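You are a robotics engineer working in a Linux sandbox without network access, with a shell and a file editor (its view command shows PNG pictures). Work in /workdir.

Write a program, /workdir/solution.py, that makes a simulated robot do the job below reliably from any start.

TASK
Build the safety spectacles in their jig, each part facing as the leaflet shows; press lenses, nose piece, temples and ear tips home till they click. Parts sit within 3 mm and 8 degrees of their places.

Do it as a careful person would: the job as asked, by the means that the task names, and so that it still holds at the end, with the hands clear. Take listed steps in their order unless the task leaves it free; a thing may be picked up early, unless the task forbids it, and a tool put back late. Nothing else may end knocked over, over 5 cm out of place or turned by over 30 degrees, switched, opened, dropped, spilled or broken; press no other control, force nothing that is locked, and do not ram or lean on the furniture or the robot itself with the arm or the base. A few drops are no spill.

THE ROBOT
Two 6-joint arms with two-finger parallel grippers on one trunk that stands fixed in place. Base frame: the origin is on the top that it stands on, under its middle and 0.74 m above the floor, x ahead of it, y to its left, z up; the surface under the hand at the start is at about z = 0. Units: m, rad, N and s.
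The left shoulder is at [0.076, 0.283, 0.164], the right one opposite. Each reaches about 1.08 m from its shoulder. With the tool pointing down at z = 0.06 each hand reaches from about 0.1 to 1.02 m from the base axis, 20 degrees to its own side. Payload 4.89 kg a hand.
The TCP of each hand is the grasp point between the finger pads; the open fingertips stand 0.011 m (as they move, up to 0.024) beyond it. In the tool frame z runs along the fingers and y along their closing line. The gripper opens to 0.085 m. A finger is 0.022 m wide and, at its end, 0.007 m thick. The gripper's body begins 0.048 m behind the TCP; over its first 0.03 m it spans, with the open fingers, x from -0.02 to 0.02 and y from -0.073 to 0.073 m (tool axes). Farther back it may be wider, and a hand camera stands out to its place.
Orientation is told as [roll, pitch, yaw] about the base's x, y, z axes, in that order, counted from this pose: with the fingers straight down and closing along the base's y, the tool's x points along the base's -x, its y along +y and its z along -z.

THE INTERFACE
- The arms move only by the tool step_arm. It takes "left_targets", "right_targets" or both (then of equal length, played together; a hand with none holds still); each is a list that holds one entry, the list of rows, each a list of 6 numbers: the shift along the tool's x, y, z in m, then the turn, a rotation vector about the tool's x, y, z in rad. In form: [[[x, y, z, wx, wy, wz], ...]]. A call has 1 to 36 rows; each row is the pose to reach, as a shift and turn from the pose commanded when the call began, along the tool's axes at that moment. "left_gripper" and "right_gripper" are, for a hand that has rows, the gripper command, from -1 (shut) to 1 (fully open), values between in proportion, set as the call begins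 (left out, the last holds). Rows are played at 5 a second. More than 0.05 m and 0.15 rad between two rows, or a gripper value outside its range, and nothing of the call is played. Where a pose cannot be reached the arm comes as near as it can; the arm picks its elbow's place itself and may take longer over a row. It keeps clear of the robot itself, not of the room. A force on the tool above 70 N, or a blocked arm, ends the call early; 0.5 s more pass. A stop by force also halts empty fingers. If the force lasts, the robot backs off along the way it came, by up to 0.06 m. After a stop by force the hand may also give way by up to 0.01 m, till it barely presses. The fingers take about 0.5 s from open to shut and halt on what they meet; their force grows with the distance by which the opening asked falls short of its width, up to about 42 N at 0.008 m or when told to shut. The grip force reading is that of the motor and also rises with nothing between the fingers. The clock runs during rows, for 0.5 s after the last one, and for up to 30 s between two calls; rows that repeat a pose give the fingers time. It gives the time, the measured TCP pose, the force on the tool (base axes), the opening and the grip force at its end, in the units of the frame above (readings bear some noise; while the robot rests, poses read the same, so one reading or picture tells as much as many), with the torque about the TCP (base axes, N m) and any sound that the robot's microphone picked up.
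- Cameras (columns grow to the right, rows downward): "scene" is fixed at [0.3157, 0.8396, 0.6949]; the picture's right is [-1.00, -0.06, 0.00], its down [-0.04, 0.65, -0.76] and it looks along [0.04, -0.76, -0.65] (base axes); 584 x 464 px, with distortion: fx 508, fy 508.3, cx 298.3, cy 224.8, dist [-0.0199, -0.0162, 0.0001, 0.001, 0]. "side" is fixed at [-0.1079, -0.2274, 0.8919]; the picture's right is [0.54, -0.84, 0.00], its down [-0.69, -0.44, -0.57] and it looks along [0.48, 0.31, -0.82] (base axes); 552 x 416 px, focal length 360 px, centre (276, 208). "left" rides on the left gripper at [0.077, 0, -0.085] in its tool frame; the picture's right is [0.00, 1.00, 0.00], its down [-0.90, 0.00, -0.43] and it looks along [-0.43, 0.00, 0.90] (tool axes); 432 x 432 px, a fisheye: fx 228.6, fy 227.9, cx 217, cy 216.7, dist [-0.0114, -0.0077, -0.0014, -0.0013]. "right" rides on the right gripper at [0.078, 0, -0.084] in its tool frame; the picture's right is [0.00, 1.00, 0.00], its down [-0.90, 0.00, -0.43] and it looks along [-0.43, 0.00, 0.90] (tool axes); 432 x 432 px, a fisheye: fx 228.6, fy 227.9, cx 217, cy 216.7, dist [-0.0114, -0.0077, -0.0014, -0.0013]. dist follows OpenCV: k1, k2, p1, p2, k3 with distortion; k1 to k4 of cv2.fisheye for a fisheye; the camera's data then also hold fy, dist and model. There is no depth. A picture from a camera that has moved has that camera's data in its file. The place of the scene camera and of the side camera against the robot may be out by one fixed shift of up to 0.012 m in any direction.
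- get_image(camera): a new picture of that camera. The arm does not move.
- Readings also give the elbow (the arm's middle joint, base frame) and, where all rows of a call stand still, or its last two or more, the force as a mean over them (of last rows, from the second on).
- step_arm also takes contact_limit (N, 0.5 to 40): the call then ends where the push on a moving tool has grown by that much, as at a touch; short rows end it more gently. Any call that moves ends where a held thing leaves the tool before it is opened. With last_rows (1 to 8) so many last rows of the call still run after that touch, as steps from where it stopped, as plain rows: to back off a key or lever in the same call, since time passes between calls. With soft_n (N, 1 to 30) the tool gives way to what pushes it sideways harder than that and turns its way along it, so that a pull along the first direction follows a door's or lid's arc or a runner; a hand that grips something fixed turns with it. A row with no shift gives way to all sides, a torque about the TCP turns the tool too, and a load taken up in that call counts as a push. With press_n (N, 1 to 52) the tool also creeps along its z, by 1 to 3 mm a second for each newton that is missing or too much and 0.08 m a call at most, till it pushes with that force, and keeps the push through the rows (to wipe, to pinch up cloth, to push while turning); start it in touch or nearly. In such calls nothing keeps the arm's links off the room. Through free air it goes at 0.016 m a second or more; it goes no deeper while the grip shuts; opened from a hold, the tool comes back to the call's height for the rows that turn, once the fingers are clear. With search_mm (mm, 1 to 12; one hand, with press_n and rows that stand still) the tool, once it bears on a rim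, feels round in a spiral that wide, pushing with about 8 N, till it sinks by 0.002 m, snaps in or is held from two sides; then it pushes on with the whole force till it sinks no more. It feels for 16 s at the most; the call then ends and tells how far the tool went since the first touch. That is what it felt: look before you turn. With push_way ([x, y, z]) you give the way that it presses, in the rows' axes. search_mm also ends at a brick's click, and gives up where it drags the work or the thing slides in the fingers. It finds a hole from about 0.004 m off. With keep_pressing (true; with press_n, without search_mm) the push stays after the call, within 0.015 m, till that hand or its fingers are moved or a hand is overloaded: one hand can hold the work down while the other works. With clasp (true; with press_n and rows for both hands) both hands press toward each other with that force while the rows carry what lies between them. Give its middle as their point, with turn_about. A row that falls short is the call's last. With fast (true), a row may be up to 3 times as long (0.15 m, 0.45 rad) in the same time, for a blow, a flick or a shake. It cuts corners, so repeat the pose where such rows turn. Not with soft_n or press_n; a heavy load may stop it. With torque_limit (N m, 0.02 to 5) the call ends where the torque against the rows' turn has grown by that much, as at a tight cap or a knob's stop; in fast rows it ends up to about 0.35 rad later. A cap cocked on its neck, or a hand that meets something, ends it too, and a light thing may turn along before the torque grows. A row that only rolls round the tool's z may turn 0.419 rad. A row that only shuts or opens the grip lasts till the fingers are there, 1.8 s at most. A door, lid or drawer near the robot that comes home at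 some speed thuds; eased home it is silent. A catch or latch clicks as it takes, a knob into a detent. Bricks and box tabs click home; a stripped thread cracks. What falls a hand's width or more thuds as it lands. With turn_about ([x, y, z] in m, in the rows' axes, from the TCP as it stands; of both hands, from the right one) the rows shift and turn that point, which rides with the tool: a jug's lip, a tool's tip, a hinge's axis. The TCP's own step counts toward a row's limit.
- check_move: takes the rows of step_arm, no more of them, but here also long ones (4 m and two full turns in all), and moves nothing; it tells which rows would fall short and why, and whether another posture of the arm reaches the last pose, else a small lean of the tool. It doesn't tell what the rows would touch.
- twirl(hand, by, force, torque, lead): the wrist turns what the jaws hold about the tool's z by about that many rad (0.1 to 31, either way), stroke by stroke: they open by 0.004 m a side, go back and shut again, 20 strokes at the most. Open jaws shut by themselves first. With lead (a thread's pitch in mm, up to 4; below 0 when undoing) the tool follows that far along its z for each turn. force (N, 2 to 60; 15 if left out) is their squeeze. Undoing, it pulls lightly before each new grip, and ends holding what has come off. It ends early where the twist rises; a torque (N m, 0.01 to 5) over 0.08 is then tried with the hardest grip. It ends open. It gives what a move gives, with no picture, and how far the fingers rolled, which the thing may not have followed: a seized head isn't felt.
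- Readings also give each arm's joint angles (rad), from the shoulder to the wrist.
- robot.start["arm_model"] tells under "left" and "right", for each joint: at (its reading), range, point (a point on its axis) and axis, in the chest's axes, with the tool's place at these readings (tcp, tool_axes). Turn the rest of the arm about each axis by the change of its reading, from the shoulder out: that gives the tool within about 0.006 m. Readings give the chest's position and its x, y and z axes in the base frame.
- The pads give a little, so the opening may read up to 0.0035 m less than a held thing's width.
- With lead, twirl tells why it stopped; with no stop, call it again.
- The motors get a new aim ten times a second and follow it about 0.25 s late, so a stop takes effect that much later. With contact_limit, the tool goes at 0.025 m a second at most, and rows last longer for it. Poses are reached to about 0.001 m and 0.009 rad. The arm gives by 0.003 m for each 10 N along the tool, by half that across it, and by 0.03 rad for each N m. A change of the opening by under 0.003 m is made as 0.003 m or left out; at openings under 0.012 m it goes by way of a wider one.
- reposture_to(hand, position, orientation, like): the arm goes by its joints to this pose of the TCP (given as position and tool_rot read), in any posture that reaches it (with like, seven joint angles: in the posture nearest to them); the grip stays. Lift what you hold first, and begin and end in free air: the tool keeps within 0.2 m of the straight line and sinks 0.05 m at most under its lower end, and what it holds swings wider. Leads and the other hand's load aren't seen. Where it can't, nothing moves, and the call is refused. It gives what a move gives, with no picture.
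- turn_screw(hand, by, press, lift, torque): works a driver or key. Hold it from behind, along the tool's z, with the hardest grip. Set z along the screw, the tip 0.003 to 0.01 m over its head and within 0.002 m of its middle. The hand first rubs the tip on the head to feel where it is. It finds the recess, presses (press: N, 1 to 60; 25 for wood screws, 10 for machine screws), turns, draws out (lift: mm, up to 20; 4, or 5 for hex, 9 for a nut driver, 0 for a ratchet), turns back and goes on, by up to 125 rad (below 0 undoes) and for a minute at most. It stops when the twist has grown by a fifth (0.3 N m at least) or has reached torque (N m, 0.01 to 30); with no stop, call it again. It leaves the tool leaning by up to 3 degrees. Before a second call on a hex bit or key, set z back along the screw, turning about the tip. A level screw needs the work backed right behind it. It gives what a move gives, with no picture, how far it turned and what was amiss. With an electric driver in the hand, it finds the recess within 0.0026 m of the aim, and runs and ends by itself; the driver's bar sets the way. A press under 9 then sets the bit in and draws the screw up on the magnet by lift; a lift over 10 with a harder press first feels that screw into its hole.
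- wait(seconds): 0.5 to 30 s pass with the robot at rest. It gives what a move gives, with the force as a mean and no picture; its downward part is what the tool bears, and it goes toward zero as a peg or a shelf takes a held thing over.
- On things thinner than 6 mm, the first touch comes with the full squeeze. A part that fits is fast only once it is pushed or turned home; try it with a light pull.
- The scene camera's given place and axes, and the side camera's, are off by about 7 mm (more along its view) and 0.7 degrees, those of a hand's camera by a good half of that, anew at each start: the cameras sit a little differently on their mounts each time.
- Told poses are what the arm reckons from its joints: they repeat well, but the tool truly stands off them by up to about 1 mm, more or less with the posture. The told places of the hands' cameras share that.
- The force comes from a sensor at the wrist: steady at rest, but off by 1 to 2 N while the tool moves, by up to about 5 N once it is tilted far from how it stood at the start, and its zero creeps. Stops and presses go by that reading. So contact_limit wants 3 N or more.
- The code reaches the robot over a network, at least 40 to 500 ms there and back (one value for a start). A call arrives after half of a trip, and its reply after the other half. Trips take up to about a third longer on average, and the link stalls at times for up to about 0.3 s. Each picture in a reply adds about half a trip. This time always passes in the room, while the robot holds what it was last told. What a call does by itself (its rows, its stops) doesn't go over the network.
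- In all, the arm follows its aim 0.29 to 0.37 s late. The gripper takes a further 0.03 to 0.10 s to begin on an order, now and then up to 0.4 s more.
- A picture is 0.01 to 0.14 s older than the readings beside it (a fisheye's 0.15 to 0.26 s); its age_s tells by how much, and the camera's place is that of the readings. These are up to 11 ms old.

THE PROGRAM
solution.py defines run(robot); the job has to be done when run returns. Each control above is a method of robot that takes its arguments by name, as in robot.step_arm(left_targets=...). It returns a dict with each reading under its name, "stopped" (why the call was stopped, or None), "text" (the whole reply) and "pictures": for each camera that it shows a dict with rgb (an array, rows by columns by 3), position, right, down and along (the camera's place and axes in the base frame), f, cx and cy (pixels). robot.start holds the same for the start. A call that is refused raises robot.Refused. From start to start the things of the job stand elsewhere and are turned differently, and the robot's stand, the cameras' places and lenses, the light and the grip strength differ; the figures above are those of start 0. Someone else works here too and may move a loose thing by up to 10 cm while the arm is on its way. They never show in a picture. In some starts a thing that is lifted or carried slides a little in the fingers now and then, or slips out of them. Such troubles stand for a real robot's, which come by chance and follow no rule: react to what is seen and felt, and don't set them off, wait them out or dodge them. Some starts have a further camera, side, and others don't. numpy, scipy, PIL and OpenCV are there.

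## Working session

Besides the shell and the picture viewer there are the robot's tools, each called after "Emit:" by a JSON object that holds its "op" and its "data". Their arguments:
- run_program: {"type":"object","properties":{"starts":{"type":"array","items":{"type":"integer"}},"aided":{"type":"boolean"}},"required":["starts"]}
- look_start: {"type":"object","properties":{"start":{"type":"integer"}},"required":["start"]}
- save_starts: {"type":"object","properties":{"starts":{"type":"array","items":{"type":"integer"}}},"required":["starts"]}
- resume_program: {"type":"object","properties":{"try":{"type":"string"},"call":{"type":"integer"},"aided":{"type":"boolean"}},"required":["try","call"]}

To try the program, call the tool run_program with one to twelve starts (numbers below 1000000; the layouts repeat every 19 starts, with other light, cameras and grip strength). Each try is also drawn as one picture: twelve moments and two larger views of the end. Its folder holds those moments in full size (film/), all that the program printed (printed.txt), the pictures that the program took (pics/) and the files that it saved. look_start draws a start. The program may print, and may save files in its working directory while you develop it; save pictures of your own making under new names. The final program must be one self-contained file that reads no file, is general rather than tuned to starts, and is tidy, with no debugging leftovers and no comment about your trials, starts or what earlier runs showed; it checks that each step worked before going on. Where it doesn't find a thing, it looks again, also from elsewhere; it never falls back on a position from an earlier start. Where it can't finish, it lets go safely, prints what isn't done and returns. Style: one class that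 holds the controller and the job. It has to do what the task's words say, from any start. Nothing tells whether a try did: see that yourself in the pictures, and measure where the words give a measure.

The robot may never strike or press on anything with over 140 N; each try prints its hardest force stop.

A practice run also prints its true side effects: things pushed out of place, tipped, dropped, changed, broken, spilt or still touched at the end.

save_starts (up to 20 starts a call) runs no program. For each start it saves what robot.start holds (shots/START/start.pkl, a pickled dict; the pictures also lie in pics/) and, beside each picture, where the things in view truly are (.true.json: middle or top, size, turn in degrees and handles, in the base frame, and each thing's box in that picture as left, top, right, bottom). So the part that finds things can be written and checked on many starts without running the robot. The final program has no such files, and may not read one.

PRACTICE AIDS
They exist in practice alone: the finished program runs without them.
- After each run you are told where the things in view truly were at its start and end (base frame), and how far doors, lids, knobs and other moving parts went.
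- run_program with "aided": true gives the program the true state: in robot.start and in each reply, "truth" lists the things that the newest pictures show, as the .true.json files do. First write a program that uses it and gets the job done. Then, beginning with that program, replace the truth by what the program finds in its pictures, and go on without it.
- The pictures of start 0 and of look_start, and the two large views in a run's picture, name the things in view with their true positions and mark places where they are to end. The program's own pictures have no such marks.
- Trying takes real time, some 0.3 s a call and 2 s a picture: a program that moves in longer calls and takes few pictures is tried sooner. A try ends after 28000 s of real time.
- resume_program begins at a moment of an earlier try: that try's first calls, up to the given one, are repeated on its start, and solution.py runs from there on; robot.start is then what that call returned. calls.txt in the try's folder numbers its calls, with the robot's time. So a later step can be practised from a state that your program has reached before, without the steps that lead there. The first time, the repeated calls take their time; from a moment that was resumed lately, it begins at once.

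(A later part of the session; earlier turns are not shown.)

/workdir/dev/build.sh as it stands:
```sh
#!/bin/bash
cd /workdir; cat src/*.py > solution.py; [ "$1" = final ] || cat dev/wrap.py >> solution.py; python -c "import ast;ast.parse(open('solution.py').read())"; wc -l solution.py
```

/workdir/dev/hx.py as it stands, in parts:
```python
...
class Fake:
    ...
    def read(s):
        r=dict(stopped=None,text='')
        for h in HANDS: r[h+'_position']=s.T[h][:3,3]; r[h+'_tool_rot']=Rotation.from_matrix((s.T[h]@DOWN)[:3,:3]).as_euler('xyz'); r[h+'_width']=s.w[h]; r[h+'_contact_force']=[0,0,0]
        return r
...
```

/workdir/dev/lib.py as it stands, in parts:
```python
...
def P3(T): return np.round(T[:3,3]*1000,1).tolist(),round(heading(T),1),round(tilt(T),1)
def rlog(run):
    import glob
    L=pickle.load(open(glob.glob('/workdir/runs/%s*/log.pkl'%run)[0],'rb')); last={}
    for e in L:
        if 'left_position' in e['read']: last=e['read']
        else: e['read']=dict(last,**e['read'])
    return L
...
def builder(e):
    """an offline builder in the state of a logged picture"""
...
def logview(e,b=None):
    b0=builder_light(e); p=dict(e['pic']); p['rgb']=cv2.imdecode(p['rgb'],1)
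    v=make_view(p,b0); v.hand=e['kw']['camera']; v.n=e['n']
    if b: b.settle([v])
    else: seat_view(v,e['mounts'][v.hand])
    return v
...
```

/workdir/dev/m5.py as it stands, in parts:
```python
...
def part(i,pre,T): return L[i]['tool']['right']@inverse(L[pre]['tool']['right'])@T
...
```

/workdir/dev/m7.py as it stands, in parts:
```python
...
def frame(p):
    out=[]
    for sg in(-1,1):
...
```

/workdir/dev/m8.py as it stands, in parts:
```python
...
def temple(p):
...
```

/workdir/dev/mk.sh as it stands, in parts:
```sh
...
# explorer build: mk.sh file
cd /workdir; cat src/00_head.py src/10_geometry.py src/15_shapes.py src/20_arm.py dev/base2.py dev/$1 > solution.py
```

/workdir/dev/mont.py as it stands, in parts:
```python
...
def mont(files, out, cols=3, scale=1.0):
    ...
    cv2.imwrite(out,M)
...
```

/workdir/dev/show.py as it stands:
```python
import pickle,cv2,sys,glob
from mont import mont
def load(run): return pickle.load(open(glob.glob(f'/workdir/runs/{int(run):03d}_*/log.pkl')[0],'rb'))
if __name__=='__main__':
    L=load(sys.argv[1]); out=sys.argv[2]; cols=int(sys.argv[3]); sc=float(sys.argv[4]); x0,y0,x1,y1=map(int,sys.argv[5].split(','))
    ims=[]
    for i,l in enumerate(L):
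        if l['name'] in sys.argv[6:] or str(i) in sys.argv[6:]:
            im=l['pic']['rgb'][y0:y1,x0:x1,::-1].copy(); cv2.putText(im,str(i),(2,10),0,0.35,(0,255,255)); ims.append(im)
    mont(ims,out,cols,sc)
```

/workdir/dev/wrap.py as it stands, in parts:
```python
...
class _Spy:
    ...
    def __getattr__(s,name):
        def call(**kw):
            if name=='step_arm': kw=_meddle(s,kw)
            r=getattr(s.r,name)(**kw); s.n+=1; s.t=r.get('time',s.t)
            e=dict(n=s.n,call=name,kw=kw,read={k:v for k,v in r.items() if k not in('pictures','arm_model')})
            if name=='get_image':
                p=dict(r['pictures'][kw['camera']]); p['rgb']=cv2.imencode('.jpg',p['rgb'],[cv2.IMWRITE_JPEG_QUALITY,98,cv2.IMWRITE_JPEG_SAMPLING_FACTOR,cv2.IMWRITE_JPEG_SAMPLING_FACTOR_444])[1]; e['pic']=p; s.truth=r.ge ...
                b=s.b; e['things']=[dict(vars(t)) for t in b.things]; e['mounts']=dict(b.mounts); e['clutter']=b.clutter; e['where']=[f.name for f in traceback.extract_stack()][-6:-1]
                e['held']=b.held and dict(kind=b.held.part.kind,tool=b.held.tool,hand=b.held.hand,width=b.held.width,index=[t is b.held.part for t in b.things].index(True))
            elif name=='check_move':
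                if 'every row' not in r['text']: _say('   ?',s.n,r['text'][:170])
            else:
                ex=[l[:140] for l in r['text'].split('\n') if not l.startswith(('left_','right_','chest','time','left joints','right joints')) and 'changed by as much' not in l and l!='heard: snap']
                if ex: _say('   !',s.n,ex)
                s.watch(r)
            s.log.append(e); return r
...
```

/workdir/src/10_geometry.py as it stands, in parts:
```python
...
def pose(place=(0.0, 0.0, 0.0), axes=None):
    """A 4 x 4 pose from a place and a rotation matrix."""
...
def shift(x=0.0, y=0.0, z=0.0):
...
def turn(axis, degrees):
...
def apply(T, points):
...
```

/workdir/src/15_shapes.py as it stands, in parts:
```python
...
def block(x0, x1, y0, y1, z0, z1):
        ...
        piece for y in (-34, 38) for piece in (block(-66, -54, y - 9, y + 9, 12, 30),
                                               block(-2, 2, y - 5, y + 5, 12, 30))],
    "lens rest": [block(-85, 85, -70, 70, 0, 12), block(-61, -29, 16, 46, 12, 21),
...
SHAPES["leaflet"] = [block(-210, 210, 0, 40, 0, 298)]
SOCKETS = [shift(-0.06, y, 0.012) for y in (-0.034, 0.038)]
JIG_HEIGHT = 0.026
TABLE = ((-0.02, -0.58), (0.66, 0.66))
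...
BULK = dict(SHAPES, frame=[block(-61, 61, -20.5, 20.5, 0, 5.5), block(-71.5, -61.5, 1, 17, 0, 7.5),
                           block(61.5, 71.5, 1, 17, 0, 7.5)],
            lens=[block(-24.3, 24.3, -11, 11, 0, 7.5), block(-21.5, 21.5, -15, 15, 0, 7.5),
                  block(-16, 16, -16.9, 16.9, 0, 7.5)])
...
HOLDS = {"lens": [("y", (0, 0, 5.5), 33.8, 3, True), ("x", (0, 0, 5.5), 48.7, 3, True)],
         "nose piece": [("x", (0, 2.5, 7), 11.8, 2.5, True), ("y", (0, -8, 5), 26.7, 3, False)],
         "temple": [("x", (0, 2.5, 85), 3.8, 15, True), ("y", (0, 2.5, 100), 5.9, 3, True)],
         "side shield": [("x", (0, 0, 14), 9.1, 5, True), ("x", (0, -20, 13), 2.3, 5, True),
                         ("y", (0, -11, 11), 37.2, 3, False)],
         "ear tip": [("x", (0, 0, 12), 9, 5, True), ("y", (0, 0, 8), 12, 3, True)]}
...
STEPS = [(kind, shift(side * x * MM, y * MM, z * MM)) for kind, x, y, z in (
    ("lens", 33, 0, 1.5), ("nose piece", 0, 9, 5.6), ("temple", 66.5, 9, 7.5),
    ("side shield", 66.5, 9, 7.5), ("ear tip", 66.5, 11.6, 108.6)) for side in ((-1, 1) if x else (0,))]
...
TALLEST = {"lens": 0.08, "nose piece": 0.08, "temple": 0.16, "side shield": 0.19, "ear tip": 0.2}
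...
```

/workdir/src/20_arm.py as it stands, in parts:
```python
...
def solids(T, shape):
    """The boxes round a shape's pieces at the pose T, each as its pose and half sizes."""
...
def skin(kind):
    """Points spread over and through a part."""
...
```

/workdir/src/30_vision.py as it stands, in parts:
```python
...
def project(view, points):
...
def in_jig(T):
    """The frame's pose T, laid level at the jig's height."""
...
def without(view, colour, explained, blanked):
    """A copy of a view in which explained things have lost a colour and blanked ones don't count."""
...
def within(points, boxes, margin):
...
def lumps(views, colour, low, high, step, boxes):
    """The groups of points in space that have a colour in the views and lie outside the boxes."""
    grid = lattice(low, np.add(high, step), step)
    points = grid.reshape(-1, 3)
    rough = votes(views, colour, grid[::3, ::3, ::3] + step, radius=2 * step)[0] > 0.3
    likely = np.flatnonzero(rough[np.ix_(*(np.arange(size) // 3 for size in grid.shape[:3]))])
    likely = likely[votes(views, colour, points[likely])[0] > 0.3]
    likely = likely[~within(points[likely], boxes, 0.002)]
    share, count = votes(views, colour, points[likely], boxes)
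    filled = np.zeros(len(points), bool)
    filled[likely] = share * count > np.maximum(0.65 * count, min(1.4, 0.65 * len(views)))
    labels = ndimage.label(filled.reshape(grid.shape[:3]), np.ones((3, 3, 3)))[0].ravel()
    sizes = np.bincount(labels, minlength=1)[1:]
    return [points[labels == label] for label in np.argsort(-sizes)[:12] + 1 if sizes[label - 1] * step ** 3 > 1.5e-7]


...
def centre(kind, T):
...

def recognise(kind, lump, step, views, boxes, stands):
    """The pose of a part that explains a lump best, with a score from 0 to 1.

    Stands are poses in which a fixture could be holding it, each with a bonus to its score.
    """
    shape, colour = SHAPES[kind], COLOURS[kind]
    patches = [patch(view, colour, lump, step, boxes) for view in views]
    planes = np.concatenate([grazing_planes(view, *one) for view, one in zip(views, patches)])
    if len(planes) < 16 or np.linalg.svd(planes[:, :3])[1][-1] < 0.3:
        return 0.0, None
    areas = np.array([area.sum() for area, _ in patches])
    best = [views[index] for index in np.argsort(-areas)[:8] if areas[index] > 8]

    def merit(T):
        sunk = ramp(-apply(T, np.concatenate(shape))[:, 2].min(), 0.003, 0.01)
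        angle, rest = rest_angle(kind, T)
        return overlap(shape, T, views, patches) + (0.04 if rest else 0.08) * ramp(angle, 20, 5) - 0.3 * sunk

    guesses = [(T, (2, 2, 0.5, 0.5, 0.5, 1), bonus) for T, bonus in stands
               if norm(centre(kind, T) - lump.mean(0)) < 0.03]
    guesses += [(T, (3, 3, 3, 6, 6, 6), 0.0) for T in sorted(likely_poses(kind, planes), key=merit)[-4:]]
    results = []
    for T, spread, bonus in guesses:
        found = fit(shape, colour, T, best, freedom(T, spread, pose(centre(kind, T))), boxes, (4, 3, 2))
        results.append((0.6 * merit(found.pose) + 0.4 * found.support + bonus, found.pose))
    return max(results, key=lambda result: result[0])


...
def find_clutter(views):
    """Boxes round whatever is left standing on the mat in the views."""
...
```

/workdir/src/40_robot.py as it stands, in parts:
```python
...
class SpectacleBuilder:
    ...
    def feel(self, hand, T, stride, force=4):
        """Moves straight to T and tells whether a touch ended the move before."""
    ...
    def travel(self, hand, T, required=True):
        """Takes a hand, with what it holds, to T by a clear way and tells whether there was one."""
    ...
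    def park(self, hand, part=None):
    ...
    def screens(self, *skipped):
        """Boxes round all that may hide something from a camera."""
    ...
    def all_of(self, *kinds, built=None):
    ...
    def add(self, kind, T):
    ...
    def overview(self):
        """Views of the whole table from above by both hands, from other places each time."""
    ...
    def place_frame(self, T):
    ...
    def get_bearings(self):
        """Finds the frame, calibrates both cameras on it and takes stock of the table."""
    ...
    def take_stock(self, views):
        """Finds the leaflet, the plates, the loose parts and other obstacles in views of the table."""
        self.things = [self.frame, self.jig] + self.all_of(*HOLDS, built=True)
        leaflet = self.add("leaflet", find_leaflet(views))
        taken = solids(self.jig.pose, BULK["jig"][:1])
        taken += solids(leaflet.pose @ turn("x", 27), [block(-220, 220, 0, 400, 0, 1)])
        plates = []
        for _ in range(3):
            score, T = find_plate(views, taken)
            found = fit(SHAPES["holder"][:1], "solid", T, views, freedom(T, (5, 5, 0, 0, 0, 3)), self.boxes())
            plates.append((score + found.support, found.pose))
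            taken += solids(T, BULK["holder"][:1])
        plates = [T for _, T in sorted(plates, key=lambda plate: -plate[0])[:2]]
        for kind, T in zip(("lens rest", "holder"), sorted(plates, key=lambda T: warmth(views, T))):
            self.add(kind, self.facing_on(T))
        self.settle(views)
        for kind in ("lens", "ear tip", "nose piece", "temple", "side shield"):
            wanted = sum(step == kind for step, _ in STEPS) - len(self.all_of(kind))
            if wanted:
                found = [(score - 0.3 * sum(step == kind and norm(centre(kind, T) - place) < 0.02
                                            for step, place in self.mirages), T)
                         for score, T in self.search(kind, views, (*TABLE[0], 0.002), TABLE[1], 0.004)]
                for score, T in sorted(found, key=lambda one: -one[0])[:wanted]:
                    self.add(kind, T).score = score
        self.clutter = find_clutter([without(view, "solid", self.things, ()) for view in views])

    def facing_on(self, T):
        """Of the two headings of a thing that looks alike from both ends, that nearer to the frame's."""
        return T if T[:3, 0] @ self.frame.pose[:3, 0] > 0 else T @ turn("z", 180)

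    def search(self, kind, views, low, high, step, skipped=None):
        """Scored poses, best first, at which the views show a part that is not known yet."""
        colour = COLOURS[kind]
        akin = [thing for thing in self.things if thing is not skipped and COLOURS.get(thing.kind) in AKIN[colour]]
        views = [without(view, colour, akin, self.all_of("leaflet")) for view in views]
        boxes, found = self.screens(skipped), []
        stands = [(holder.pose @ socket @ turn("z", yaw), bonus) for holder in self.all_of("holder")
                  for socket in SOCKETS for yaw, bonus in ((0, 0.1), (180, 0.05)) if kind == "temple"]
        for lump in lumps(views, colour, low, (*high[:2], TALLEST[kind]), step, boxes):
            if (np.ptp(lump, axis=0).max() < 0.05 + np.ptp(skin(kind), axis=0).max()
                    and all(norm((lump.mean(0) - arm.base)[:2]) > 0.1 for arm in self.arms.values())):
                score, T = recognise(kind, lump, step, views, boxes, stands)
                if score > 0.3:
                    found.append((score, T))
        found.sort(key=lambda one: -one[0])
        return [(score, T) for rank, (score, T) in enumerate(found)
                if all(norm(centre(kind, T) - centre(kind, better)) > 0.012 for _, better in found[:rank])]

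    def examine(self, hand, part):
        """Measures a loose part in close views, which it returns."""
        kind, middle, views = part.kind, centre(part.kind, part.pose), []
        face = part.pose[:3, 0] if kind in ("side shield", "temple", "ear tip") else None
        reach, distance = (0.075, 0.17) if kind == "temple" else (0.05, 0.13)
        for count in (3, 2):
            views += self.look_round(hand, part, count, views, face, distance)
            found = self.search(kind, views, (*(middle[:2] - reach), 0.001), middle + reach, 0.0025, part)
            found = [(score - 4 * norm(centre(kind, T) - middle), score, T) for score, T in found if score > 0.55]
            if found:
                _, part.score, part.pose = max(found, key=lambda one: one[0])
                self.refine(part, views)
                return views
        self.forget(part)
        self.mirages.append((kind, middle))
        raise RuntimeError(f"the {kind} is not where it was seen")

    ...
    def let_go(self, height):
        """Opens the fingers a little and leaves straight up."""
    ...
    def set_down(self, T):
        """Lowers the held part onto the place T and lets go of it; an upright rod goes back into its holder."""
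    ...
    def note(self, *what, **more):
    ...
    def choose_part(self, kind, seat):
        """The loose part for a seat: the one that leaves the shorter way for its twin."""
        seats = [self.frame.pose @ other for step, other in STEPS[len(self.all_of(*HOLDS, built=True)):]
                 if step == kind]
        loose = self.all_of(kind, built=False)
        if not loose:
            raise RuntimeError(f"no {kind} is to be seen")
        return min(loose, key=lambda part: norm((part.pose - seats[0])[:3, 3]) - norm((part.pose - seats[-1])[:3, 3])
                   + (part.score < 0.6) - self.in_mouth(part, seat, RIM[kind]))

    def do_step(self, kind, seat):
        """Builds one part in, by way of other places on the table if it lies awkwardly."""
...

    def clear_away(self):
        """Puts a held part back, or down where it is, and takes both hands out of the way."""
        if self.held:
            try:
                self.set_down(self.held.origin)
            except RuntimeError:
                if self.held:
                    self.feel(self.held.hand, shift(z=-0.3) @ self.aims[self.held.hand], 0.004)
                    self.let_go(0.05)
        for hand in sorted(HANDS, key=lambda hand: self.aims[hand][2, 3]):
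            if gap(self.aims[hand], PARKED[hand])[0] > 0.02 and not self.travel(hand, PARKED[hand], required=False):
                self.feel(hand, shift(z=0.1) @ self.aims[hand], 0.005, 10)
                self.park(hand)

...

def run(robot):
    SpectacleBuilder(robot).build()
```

View /workdir/v/a.png

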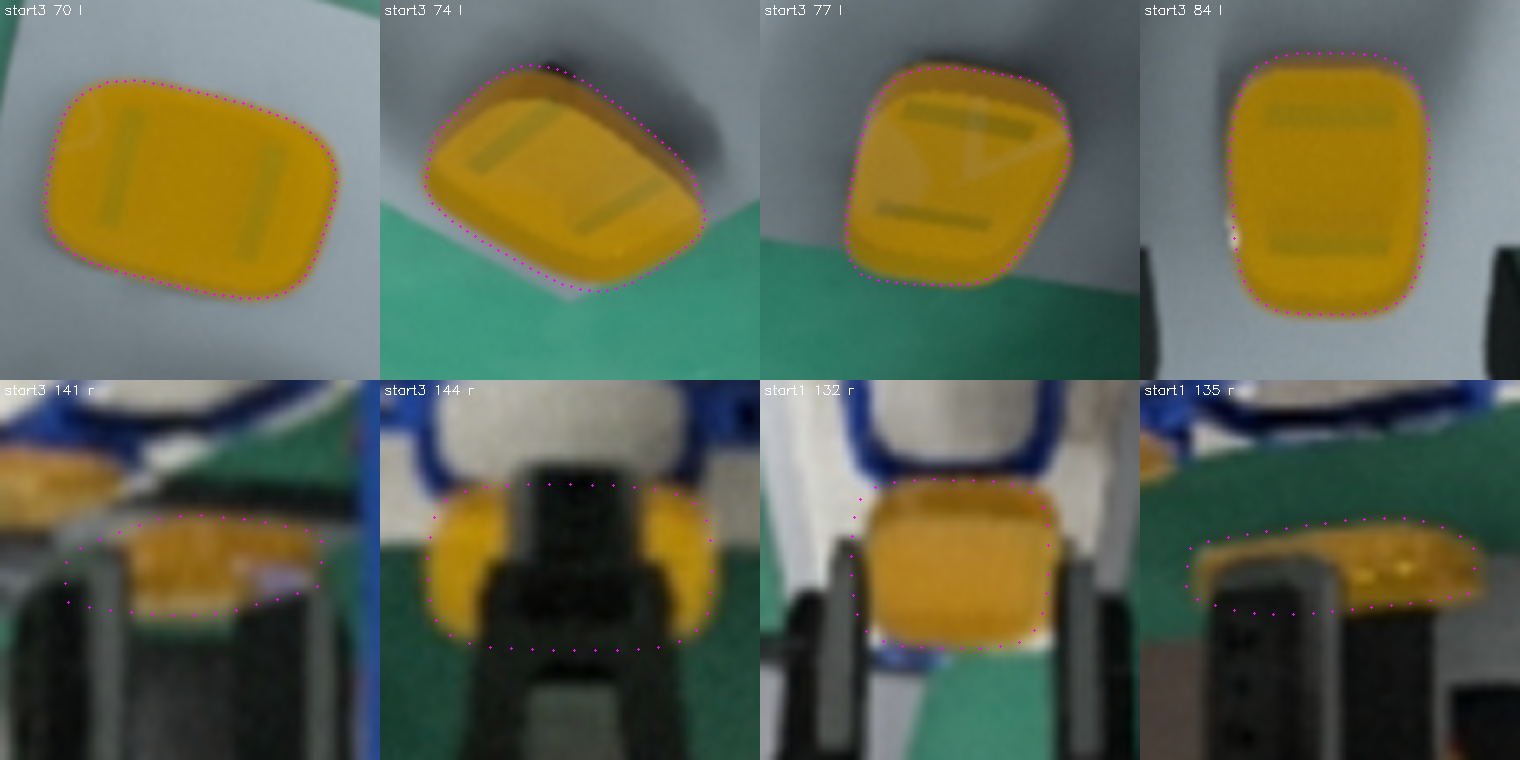

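```bash
cd /workdir; python - <<'EOF'
p='src/40_robot.py'; s=open(p).read()
def cut(a,b,new):
    global s
    i=s.index(a); j=s.index(b,i); s=s[:i]+new+s[j:]
def rep(a,b):
    global s
    assert s.count(a)==1,(s.count(a),a); s=s.replace(a,b)
rep('''        self.things = [self.frame, self.jig] + self.all_of(*HOLDS, built=True)
        leaflet =''','''        earlier = self.all_of(*HOLDS, built=False)
        self.things = [self.frame, self.jig] + self.all_of(*HOLDS, built=True)
        leaflet =''')
cut('''            if wanted:
                found = [(score - 0.3''','''    def facing_on(''','''            if wanted:
                found = self.search(kind, views, (*TABLE[0], 0.002), TABLE[1], 0.004)
                found = distinct(kind, found + [(0.45, part.pose) for part in earlier if part.kind == kind])
                found = [(score - 0.3 * sum(step == kind and norm(centre(kind, T) - place) < 0.02
                                            for step, place in self.mirages), T) for score, T in found]
                for score, T in sorted(found, key=lambda one: -one[0])[:wanted]:
                    self.add(kind, T).score = score
        self.clutter = find_clutter([without(view, "solid", self.things, ()) for view in views]) + self.backdrop()

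    def backdrop(self):
        """A box over all that lies behind the leaflet, where the hands have nothing to do."""
        return solids(shift(x=self.all_of("leaflet")[0].pose[0, 3]), [block(190, 700, -900, 900, 0, 330)])

''')
cut('''        stands = [(holder.pose''','''    def examine(''','''        sockets = [holder.pose @ socket for holder in self.all_of("holder") for socket in SOCKETS.get(kind, ())]
        stands = [(T @ turn("z", yaw), bonus) for T in sockets for yaw, bonus in ((0, 0.1), (180, 0.05))]
        standing = [apply(T, skin(kind)[::4]) for T in sockets if ((T[:2, 3] > low[:2]) & (T[:2, 3] < high[:2])).all()]
        for lump in lumps(views, colour, low, (*high[:2], TALLEST[kind]), step, boxes) + standing:
            if (np.ptp(lump, axis=0).max() < 0.05 + np.ptp(skin(kind), axis=0).max()
                    and all(norm((lump.mean(0) - arm.base)[:2]) > 0.1 for arm in self.arms.values())):
                score, T = recognise(kind, lump, step, views, boxes, stands)
                if score > 0.3 and self.supported(kind, T):
                    found.append((score, T))
        return distinct(kind, found)

    def supported(self, kind, T):
        """Whether a part at T is low enough to lie on the table or a fixture, or else hangs on a temple."""
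        points = apply(T, skin(kind)[::3])
        temples = [box for temple in self.all_of("temple") for box in solids(temple.pose, BULK["temple"])]
        return points[:, 2].min() < 0.048 or kind != "temple" and within(points, temples, 0.003).any()

''')
cut("    def clear_away(self):","def run(robot):",'''    def put_back(self):
        """Puts a held part back where it came from or, failing that, down where it is."""
        try:
            self.set_down(self.held.origin)
        except RuntimeError:
            if self.held:
                self.feel(self.held.hand, shift(z=-0.3) @ self.aims[self.held.hand], 0.004)
                self.let_go(0.05)

    def clear_away(self):
        """Empties both hands and takes them out of the way."""
        if self.held:
            self.put_back()
        for hand in sorted(HANDS, key=lambda hand: -self.aims[hand][2, 3]):
            if gap(self.aims[hand], PARKED[hand])[0] > 0.02 and not self.travel(hand, PARKED[hand], required=False):
                self.feel(hand, shift(z=np.clip(0.25 - self.aims[hand][2, 3], 0.01, 0.1)) @ self.aims[hand], 0.005, 10)
                self.park(hand)

    def steps_left(self):
        return STEPS[len(self.all_of(*HOLDS, built=True)):]

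    def build(self):
        """Does the leaflet's steps in their order, and takes stock of the table again after any trouble."""
        troubles, known, stale = 0, False, False
        while troubles < PATIENCE and self.steps_left():
            kind, seat = self.steps_left()[0]
            try:
                if not known:
                    self.get_bearings()
                elif stale:
                    self.clear_away()
                    self.take_stock(self.overview())
                known, stale = True, False
                self.do_step(kind, seat)
            except (RuntimeError, ValueError, self.robot.Refused) as trouble:
                self.note("trouble", trouble)
                print(f"{kind}: {trouble}")
                troubles, stale = troubles + 1, True
        try:
            self.clear_away()
        except (RuntimeError, self.robot.Refused) as trouble:
            print(f"the hands are not parked: {trouble}")
        left = [kind for kind, _ in self.steps_left()]
        print("not done: " + ", ".join(left) if left else "the spectacles are built")


''')
rep('''for step, other in STEPS[len(self.all_of(*HOLDS, built=True)):]
                 if step == kind]''','''for step, other in self.steps_left() if step == kind]''')
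open(p,'w').write(s)

p='src/30_vision.py'; s=open(p).read()
rep('''def recognise(''','''def distinct(kind, found):
    """Scored poses of a part, best first, without those that lie on a better one."""
    found = sorted(found, key=lambda one: -one[0])
    return [(score, T) for rank, (score, T) in enumerate(found)
            if all(norm(centre(kind, T) - centre(kind, better)) > 0.012 for _, better in found[:rank])]


def recognise(''')
open(p,'w').write(s)

p='src/15_shapes.py'; s=open(p).read()
rep('''SOCKETS = [shift(-0.06, y, 0.012) for y in (-0.034, 0.038)]
''','''SOCKETS = {kind: [shift(x, y, 0.012) for y in (-0.034, 0.038)] for kind, x in (("temple", -0.06), ("ear tip", 0.06))}
''')
rep('''block(-2, 2, y - 5, y + 5, 12, 30))],''','''block(-2, 2, y - 5, y + 5, 12, 30), block(58, 62, y - 3, y + 3, 12, 24))],''')
rep('''("y", (0, -11, 11), 37.2, 3, False)]''','''("y", (0, -11, 16), 36.8, 3, False)]''')
rep('''JIG_HEIGHT =''','''PATIENCE = 14
JIG_HEIGHT =''')
open(p,'w').write(s)

p='dev/wrap.py'; s=open(p).read()
rep("""and l!='heard: snap']""","""and l!='heard: snap' and 'stops so far' not in l]""")
rep("def run(robot):\n","PATIENCE=2\ndef run(robot):\n")
open(p,'w').write(s)
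EOF
cd dev; python d1.py 2>&1 | grep -v "^   "; cat p1.py; cat sv.py
```

```text
4 ([179.5, 207.9, 4.6], np.float64(139.0), np.float64(90.0)) [0.174 0.228 0.005] frame ([200.0, 100.0, 26.0], np.float64(-90.0), np.float64(0.0))
 takers 0 []
 poses 40
 now 0 []
4 ([265.8, -126.5, -0.3], np.float64(1.0), np.float64(0.0)) [ 0.266 -0.138  0.017] frame ([200.0, 100.0, 26.0], np.float64(-90.0), np.float64(0.0))
 takers 103 [(0, -60), (0, -45), (0, -30), (0, -15), (0, 0), (0, 15), (0, 30), (0, 45), (2, -60), (2, -45), (2, -30), (2, -15), (2, 0), (2, 15)]
 poses 40
 now 103 [(0, -60), (0, -45), (0, -30), (0, -15), (0, 0), (0, 15), (0, 30), (0, 45), (2, -60), (2, -45), (2, -30), (2, -15), (2, 0), (2, 15)]
5 ([106.9, 56.2, -0.3], np.float64(-160.0), np.float64(0.0)) [0.103 0.067 0.017] frame ([200.0, 50.0, 26.0], np.float64(-90.0), np.float64(0.0))
 takers 272 [(0, -60), (0, 15), (0, 30), (0, 45), (0, 60), (1, 0), (1, 15), (1, 30), (1, 45), (1, 60), (2, -30), (2, -15), (2, 0), (2, 15), (2, 30), (2, 45), (2, 60)]
 poses 40
 now 261 [(0, -60), (0, 15), (0, 30), (0, 45), (0, 60), (1, 0), (1, 15), (1, 30), (1, 45), (1, 60), (2, -30), (2, -15), (2, 0), (2, 15), (2, 30), (2, 45), (2, 60)]
5 ([280.0, 87.8, 4.6], np.float64(146.0), np.float64(90.0)) [0.272 0.107 0.005] frame ([200.0, 50.0, 26.0], np.float64(-90.0), np.float64(0.0))
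 takers 20 [(2, 60), (2, 75), (2, 90), (2, 105), (2, 120), (2, 135), (2, 150)]
 poses 40
 now 1 [(2, 60)]
6 ([343.4, 28.8, 7.6], np.float64(167.0), np.float64(0.0)) [0.346 0.04  0.025] frame ([300.0, 50.0, 26.0], np.float64(-90.0), np.float64(0.0))
 takers 56 [(2, 0), (2, 15), (2, 30), (2, 45), (2, 60)]
 poses 40
 now 52 [(2, 0), (2, 15), (2, 30), (2, 45), (2, 60)]
6 ([462.5, -217.8, 4.6], np.float64(125.0), np.float64(90.0)) [ 0.462 -0.197  0.005] frame ([300.0, 50.0, 26.0], np.float64(-90.0), np.float64(0.0))
 takers 0 []
 poses 40
 now 0 []
10 ([320.4, -56.3, 4.6], np.float64(-93.0), np.float64(90.0)) [ 0.308 -0.073  0.005] frame ([300.0, 50.0, 26.0], np.float64(-90.0), np.float64(0.0))
 takers 15 [(2, 60), (2, 75), (2, 90), (2, 105), (2, 135)]
 poses 40
 now 1 [(2, 60)]
10 ([321.8, -308.8, -0.3], np.float64(104.0), np.float64(0.0)) [ 0.333 -0.306  0.017] frame ([300.0, 50.0, 26.0], np.float64(-90.0), np.float64(0.0))
 takers 429 [(0, -60), (0, -45), (0, -30), (0, -15), (0, 0), (0, 15), (0, 30), (0, 45), (0, 60), (1, -30), (1, -15), (1, 0), (1, 15), (1, 30), (1, 45), (2, -60), (2, -45), (2, -30), (2, -15), (2, 0), (2, 15), (2, 30), (2, 45), (2, 60)]
 poses 40
 now 428 [(0, -60), (0, -45), (0, -30), (0, -15), (0, 0), (0, 15), (0, 30), (0, 45), (0, 60), (1, -30), (1, -15), (1, 0), (1, 15), (1, 30), (1, 45), (2, -60), (2, -45), (2, -30), (2, -15), (2, 0), (2, 15), (2, 30), (2, 45), (2, 60)]
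from lib import *
L=rlog(sys.argv[1]); P=[x for x in L if 'pic' in x]; b=builder(P[16]); b.place_frame(in_jig(b.frame.pose))
views=[logview(x,b) for x in P[:16]]
t0=time.time(); b.take_stock(views); print('stock',time.time()-t0)
for t in b.things: print(t.kind,P3(t.pose),round(t.score,2))
for kind,seat in STEPS:
    part=b.choose_part(kind,seat); goal=b.seat_pose(kind,seat); t0=time.time()
    p=b.plan(part,goal,HANDS)
    print(kind,p and (p.hand,p.building,round(180-tilt(part.pose@p.tool)),round(180-tilt(p.end@p.tool)),float(p.width),round(float(p.opening),4),round(float(p.cost),2),np.round(p.tool[:3,3]*1000,1)),round(time.time()-t0,1))
    part.pose=goal; part.nominal=seat; part.seat=seat
"""sv.py RUN n1 n2 ... : logged pictures with the believed things drawn on"""
from lib import *
L=rlog(sys.argv[1]); ims=[]; sc=float(__import__('os').environ.get('SC',1.5))
for n in map(int,sys.argv[2:]):
    e=[x for x in L if 'pic' in x and x['n']<=n][-1]; v=logview(e)
    im=cv2.resize(np.clip(v.rgb[:,:,::-1],0,255).astype(np.uint8),None,fx=sc,fy=sc,interpolation=cv2.INTER_CUBIC)
    if not __import__('os').environ.get('RAW'):
      for c in cv2.findContours(v.open.astype(np.uint8),cv2.RETR_LIST,cv2.CHAIN_APPROX_NONE)[0]: cv2.polylines(im,[(c*sc).astype(int)],True,(200,0,200),1)
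      for t in e['things']:
        if t['kind'] in('leaflet','jig'): continue
        T=inverse(v.camera)@t['pose']
        if T[2,3]<0.03: continue
        try: i,j,s,_=outline(v,SHAPES[t['kind']],T,3)
        except Exception: continue
        C=np.concatenate(SHAPES[t['kind']])
        for p in pixels(v,apply(T,C[i]+s*(C[j]-C[i]))): cv2.circle(im,tuple(np.rint((p+.5)*sc-.5).astype(int)),0,(0,255,255),-1)
    cv2.putText(im,'%d %s %s'%(e['n'],v.hand,e['where'][-2]),(5,18),0,.55,(255,255,255),1); ims.append(im)
mont(ims,'../v/a.png',min(len(ims),3 if sc<1.3 else 2))
```

```bash
cd /workdir; dev/build.sh; cd dev; python p1.py 020_start0
```

```text
1727 solution.py
stock 37.20060157775879
frame ([299.9, 149.1, 26.0], np.float64(-89.9), np.float64(0.0)) 1.0
jig ([299.9, 149.1, 0.0], np.float64(-89.9), np.float64(0.0)) 1.0
leaflet ([460.0, 71.0, 0.0], np.float64(-91.0), np.float64(27.0)) 1.0
lens rest ([305.1, 367.7, 0.0], np.float64(-108.7), np.float64(0.0)) 1.0
holder ([324.9, -106.3, 0.0], np.float64(-110.5), np.float64(0.0)) 1.0
lens ([319.4, 316.2, 20.9], np.float64(73.1), np.float64(0.9)) 0.84
lens ([347.7, 401.6, 21.0], np.float64(-106.4), np.float64(2.5)) 0.79
ear tip ([273.0, -148.5, 12.3], np.float64(-110.4), np.float64(0.1)) 0.94
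ear tip ([340.8, -174.1, 12.3], np.float64(-110.5), np.float64(0.1)) 0.91
nose piece ([213.9, 95.0, 6.3], np.float64(90.5), np.float64(15.4)) 0.88
temple ([382.8, -61.6, 12.0], np.float64(-110.4), np.float64(0.2)) 0.74
temple ([315.6, -36.4, 12.0], np.float64(-110.5), np.float64(0.1)) 0.64
side shield ([173.3, -107.0, -0.4], np.float64(90.1), np.float64(4.5)) 0.86
side shield ([479.6, -347.2, 189.7], np.float64(-13.0), np.float64(6.6)) 0.45
lens ('left', True, 1, 0, 0.0337, 0.0477, -0.88, array([ 0. ,  0.1, 27.2])) 0.4
lens ('left', True, 3, 0, 0.0337, 0.0477, -0.88, array([ 0. ,  0.1, 27.2])) 0.3
nose piece ('left', True, 15, 0, 0.0124, 0.0264, -1.05, array([ 0. ,  2.5, 28.8])) 0.4
temple ('left', True, 0, 0, 0.0039, 0.0179, -1.38, array([ 0. ,  2.5, 94.3])) 1.0
temple ('left', True, 0, 0, 0.0039, 0.0179, -1.38, array([ 0. ,  2.5, 94.3])) 0.7
side shield ('left', True, 5, 0, 0.0091, 0.0231, -0.59, array([ 0. ,  0. , 33.3])) 2.0
side shield ('right', True, 7, 0, 0.0091, 0.0231, -0.69, array([ 0. ,  0. , 33.3])) 1.4
ear tip None 1.2
ear tip None 1.0
```

```bash
cd /workdir; ps aux | grep python | head; python - <<'EOF'
p='src/15_shapes.py'; s=open(p).read()
s=s.replace(''', block(58, 62, y - 3, y + 3, 12, 24))],''',''')],''')
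open(p,'w').write(s)
EOF
cd dev; cat > d2.py <<'EOF'
from lib import *
import lib
L=rlog(sys.argv[1]); P=[x for x in L if 'pic' in x]; b=builder(P[16]); b.place_frame(in_jig(b.frame.pose))
views=[logview(x,b) for x in P[:16]]
b.things=[t for t in b.things if t.kind!='side shield']
rec=lib.recognise
def spy(kind,lump,*a):
    t0=time.time(); s,T=rec(kind,lump,*a); print(kind,len(lump),np.round(lump.mean(0)*1000),np.round(np.ptp(lump,axis=0)*1000),round(s,2),T is not None and P3(T),'%.1fs'%(time.time()-t0)); return s,T
lib.recognise=spy
t0=time.time(); f=b.search('side shield',views,(*TABLE[0],.002),TABLE[1],.004); print(time.time()-t0)
tr=[x for e in P[:16] for x in e['read'].get('truth') or [] if 'shield' in x['name']]; cs={tuple(x['centre']) for x in tr}; print(cs)
ims=[]
for c in cs:
  for v in views:
    uv=project(v,np.array(c)); 
    if not(20<uv[0]<412 and 20<uv[1]<412): continue
    u,w=np.rint(uv).astype(int); a=np.clip(v.rgb[w-20:w+20,u-20:u+20,::-1],0,255).astype(np.uint8); m=(v.maps['smoke'][w-20:w+20,u-20:u+20]*255).astype(np.uint8); o=(v.open[w-20:w+20,u-20:u+20]*255).astype(np.uint8)
    im=cv2.resize(np.vstack([a,np.dstack([m,m,255-o])]),None,fx=3,fy=3,interpolation=cv2.INTER_NEAREST); cv2.putText(im,str(v.n),(2,14),0,.5,(0,255,255)); ims.append(im)
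mont(ims,'../v/a.png',10)
EOF
python d2.py 020_start0
```

```text
agent     4067  0.0  0.0   4320  2648 ?        S    22:35   0:00 grep python
side shield 1449 [220. 525.  20.] [60. 88. 76.] 0.37 ([212.8, 510.5, 2.7], np.float64(99.9), np.float64(6.9)) 0.4s
side shield 659 [531. 651. 128.] [48. 44. 52.] 0.0 False 0.1s
side shield 575 [ 501. -376.  176.] [68. 64. 52.] 0.4 ([479.3, -347.4, 189.5], np.float64(-12.6), np.float64(5.5)) 0.2s
side shield 320 [ 555. -381.  172.] [36. 64. 52.] 0.39 ([548.3, -391.5, 171.2], np.float64(177.7), np.float64(3.6)) 0.2s
side shield 303 [ 181. -106.   16.] [36. 24. 36.] 0.86 ([173.3, -107.0, -0.4], np.float64(90.1), np.float64(4.5)) 0.4s
9.01632308959961
{(0.184, -0.105, 0.017), (0.18, 0.041, 0.017)}
```

View /workdir/v/a.png

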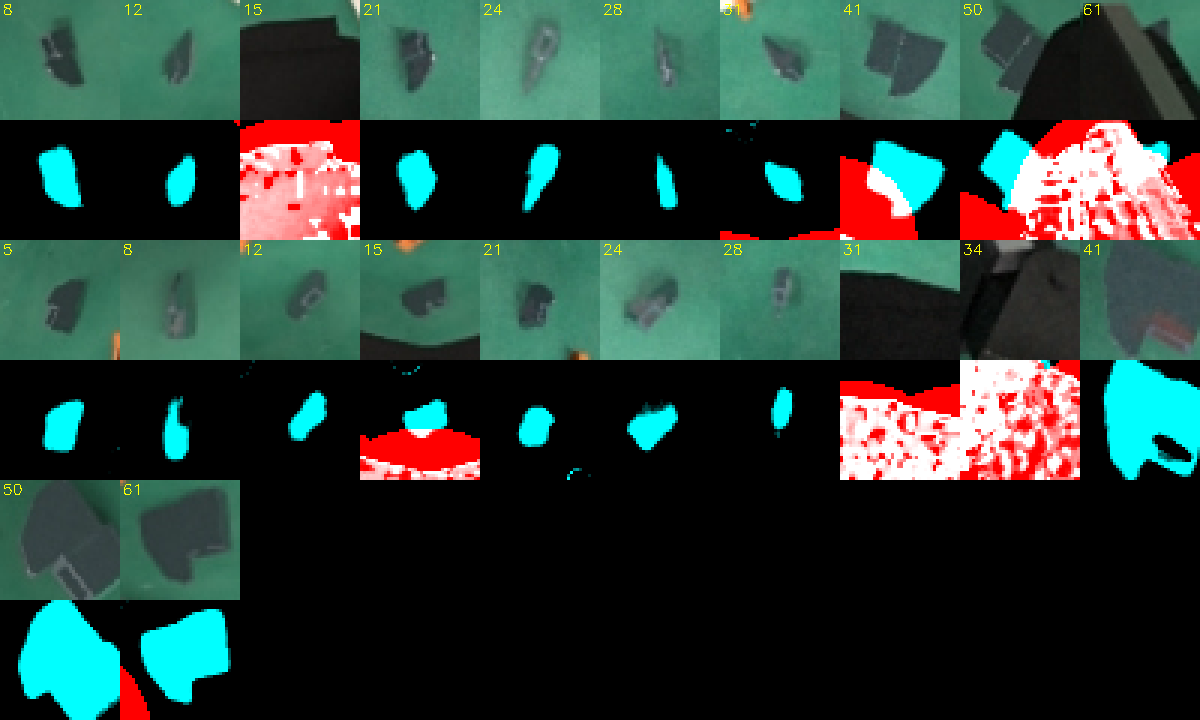

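```bash
cd /workdir; cat > dev/ed.py <<'EOF'
"""tiny edit helper: f=F('src/..'); f.rep(a,b); f.cut(a,b,new); f.save()"""
class F:
    def __init__(s,p): s.p='/workdir/'+p; s.s=open(s.p).read()
    def rep(s,a,b):
        assert s.s.count(a)==1,(s.s.count(a),a); s.s=s.s.replace(a,b); return s
    def cut(s,a,b,new):
        assert s.s.count(a)==1,(s.s.count(a),a)
        i=s.s.index(a); j=s.s.index(b,i); s.s=s.s[:i]+new+s.s[j:]; return s
    def save(s): open(s.p,'w').write(s.s)
EOF
cd dev; python - <<'EOF'
from ed import F
f=F('src/30_vision.py')
f.rep('''    return [points[labels == label] for label in np.argsort(-sizes)[:12] + 1 if sizes[label - 1] * step ** 3 > 1.5e-7]''',
'''    return [points[labels == label] for label in np.argsort(-sizes)[:80] + 1 if sizes[label - 1] * step ** 3 > 1.5e-7]''').save()
f=F('src/40_robot.py')
f.cut('''        for lump in lumps(views, colour, low,''','''    def examine(''','''        likely = [lump for lump in lumps(views, colour, low, (*high[:2], TALLEST[kind]), step, boxes)
                  if np.ptp(lump, axis=0).max() < 0.05 + np.ptp(skin(kind), axis=0).max()
                  and (kind == "temple" or self.supported(kind, lump))
                  and all(norm((lump.mean(0) - arm.base)[:2]) > 0.1 for arm in self.arms.values())]
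        found = [recognise(kind, lump, step, views, boxes, stands) for lump in likely[:16] + standing]
        return distinct(kind, [(score, T) for score, T in found
                               if score > 0.3 and self.supported(kind, apply(T, skin(kind)))])

    def supported(self, kind, points):
        """Whether a part's points reach down to the table or a fixture, or else hang on a temple."""
        temples = [box for temple in self.all_of("temple") for box in solids(temple.pose, BULK["temple"])]
        return points[:, 2].min() < 0.048 or kind != "temple" and within(points, temples, 0.006).any()

''').rep("boxes, found = self.screens(skipped), []","boxes = self.screens(skipped)").save()
EOF
python d2.py 020_start0; for s in 0 1; do python p1.py 020_start$s | cut -c1-150 | grep -v "^frame\|^jig\|^leaf"; done
```

```text
side shield 1449 [220. 525.  20.] [60. 88. 76.] 0.37 ([212.8, 510.5, 2.7], np.float64(99.9), np.float64(6.9)) 0.3s
side shield 303 [ 181. -106.   16.] [36. 24. 36.] 0.86 ([173.3, -107.0, -0.4], np.float64(90.1), np.float64(4.5)) 0.3s
side shield 298 [184.  39.  15.] [36. 24. 36.] 0.86 ([190.8, 35.1, -0.7], np.float64(-113.6), np.float64(3.0)) 0.3s
side shield 186 [529. 615.  37.] [60. 88. 20.] 0.37 ([528.1, 601.0, 42.5], np.float64(-98.3), np.float64(100.4)) 0.1s
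side shield 66 [ 588. -559.    9.] [20. 36. 24.] 0.25 ([573.9, -568.7, 1.5], np.float64(-44.7), np.float64(90.0)) 0.2s
side shield 63 [256. 445.  10.] [32. 60. 20.] 0.23 ([279.5, 435.1, 10.8], np.float64(-19.7), np.float64(95.2)) 0.2s
side shield 62 [ 484. -569.   36.] [20. 36. 60.] 0.28 ([495.9, -573.6, 20.1], np.float64(-99.6), np.float64(0.4)) 0.2s
side shield 47 [ 547. -559.   12.] [20. 40. 32.] 0.29 ([542.7, -576.7, 5.1], np.float64(114.1), np.float64(90.0)) 0.2s
side shield 33 [ 500. -556.   37.] [ 8. 44. 72.] 0.23 ([502.2, -550.5, 20.8], np.float64(14.9), np.float64(0.3)) 0.2s
side shield 29 [311. 294.  17.] [24. 12.  8.] 0.39 ([324.4, 293.3, 19.8], np.float64(-95.0), np.float64(96.8)) 0.3s
side shield 26 [ 522. -550.   22.] [16. 28. 44.] 0.27 ([526.8, -548.9, 5.2], np.float64(-24.8), np.float64(0.9)) 0.2s
side shield 25 [ 638. -147.   12.] [16. 16. 20.] 0.05 ([656.2, -116.0, -57.2], np.float64(84.3), np.float64(0.6)) 0.1s
side shield 25 [336. 392.  16.] [24. 40.  4.] 0.39 ([360.6, 393.0, 17.9], np.float64(130.7), np.float64(94.3)) 0.2s
side shield 23 [ -7. 605.  34.] [28. 36. 20.] 0.41 ([-28.8, 636.6, 18.8], np.float64(-5.0), np.float64(104.6)) 0.1s
side shield 21 [318.  -9.   4.] [56. 20.  4.] 0.22 ([325.2, 4.1, 26.4], np.float64(64.3), np.float64(126.8)) 0.3s
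side shield 16 [-17. 593.  50.] [ 8.  8. 24.] 0.25 ([-45.1, 611.8, 19.8], np.float64(54.5), np.float64(0.8)) 0.1s
11.73884105682373
{(0.184, -0.105, 0.017), (0.18, 0.041, 0.017)}
stock 34.67171025276184
lens rest ([305.1, 367.7, 0.0], np.float64(-108.7), np.float64(0.0)) 1.0
holder ([324.9, -106.3, 0.0], np.float64(-110.5), np.float64(0.0)) 1.0
lens ([319.4, 316.2, 20.9], np.float64(73.1), np.float64(0.9)) 0.84
lens ([347.7, 401.6, 21.0], np.float64(-106.4), np.float64(2.5)) 0.79
ear tip ([273.0, -148.5, 12.3], np.float64(-110.4), np.float64(0.1)) 0.94
ear tip ([340.8, -174.1, 12.3], np.float64(-110.5), np.float64(0.1)) 0.91
nose piece ([213.9, 95.0, 6.3], np.float64(90.5), np.float64(15.4)) 0.88
temple ([382.8, -61.6, 12.0], np.float64(-110.4), np.float64(0.2)) 0.74
temple ([315.6, -36.4, 12.0], np.float64(-110.5), np.float64(0.1)) 0.64
side shield ([173.3, -107.0, -0.4], np.float64(90.1), np.float64(4.5)) 0.86
side shield ([190.8, 35.1, -0.7], np.float64(-113.6), np.float64(3.0)) 0.86
lens ('left', True, 1, 0, 0.0337, 0.0477, -0.88, array([ 0. ,  0.1, 27.2])) 0.3
lens ('left', True, 3, 0, 0.0337, 0.0477, -0.88, array([ 0. ,  0.1, 27.2])) 0.3
nose piece ('left', True, 15, 0, 0.0124, 0.0264, -1.05, array([ 0. ,  2.5, 28.8])) 0.2
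temple ('left', True, 0, 0, 0.0039, 0.0179, -1.38, array([ 0. ,  2.5, 94.3])) 0.7
temple ('left', True, 0, 0, 0.0039, 0.0179, -1.38, array([ 0. ,  2.5, 94.3])) 0.5
side shield ('left', True, 3, 0, 0.0091, 0.0231, -0.77, array([ 0. ,  0. , 33.3])) 1.8
side shield ('left', True, 5, 0, 0.0091, 0.0231, -0.59, array([ 0. ,  0. , 33.3])) 1.3
ear tip ('left', True, 0, 0, 0.009, 0.023, -1.38, array([ 0. ,  0. , 31.3])) 0.7
ear tip ('left', True, 0, 0, 0.009, 0.023, -1.38, array([ 0. ,  0. , 31.3])) 0.5
stock 31.78056001663208
lens rest ([387.7, 156.2, 0.0], np.float64(-97.8), np.float64(0.0)) 1.0
holder ([402.3, -257.2, 0.0], np.float64(-87.8), np.float64(0.0)) 1.0
lens ([411.6, 107.8, 21.1], np.float64(80.6), np.float64(2.1)) 0.8
lens ([423.6, 197.1, 20.9], np.float64(79.9), np.float64(4.6)) 0.76
ear tip ([443.4, -313.9, 12.2], np.float64(-87.8), np.float64(0.1)) 0.92
ear tip ([371.5, -316.8, 12.4], np.float64(-87.8), np.float64(0.2)) 0.92
nose piece ([193.3, 220.7, 6.6], np.float64(167.5), np.float64(15.7)) 0.81
temple ([438.2, -193.1, 11.9], np.float64(-87.8), np.float64(0.3)) 0.64
temple ([367.1, -196.4, 11.8], np.float64(-88.0), np.float64(0.4)) 0.59
side shield ([385.6, -239.0, 12.5], np.float64(99.0), np.float64(1.4)) 0.83
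side shield ([176.4, -286.0, -1.4], np.float64(58.0), np.float64(3.4)) 0.76
lens ('left', True, 5, 0, 0.0337, 0.0477, -0.87, array([ 0. ,  0.1, 27.2])) 0.6
lens ('left', True, 2, 0, 0.0337, 0.0477, -0.89, array([ 0. ,  0.1, 27.2])) 0.4
nose piece ('right', True, 16, 0, 0.0124, 0.0264, -1.13, array([ 0. ,  2.5, 28.8])) 0.4
temple ('left', True, 0, 0, 0.0039, 0.0179, -1.4, array([ 0. ,  2.5, 94.3])) 1.1
temple ('left', True, 0, 0, 0.0039, 0.0179, -1.4, array([ 0. ,  2.5, 94.3])) 0.8
side shield ('left', True, 3, 0, 0.0091, 0.0231, -0.63, array([ 0. ,  0. , 33.3])) 1.7
side shield ('left', True, 1, 0, 0.0091, 0.0231, -0.61, array([ 0. ,  0. , 33.3])) 2.0
ear tip ('right', True, 0, 0, 0.009, 0.023, -1.4, array([ 0. ,  0. , 31.3])) 0.9
ear tip ('right', True, 0, 0, 0.009, 0.023, -1.4, array([ 0. ,  0. , 31.3])) 0.7
```

```bash
cd /workdir; dev/build.sh
```

```text
1726 solution.py
```

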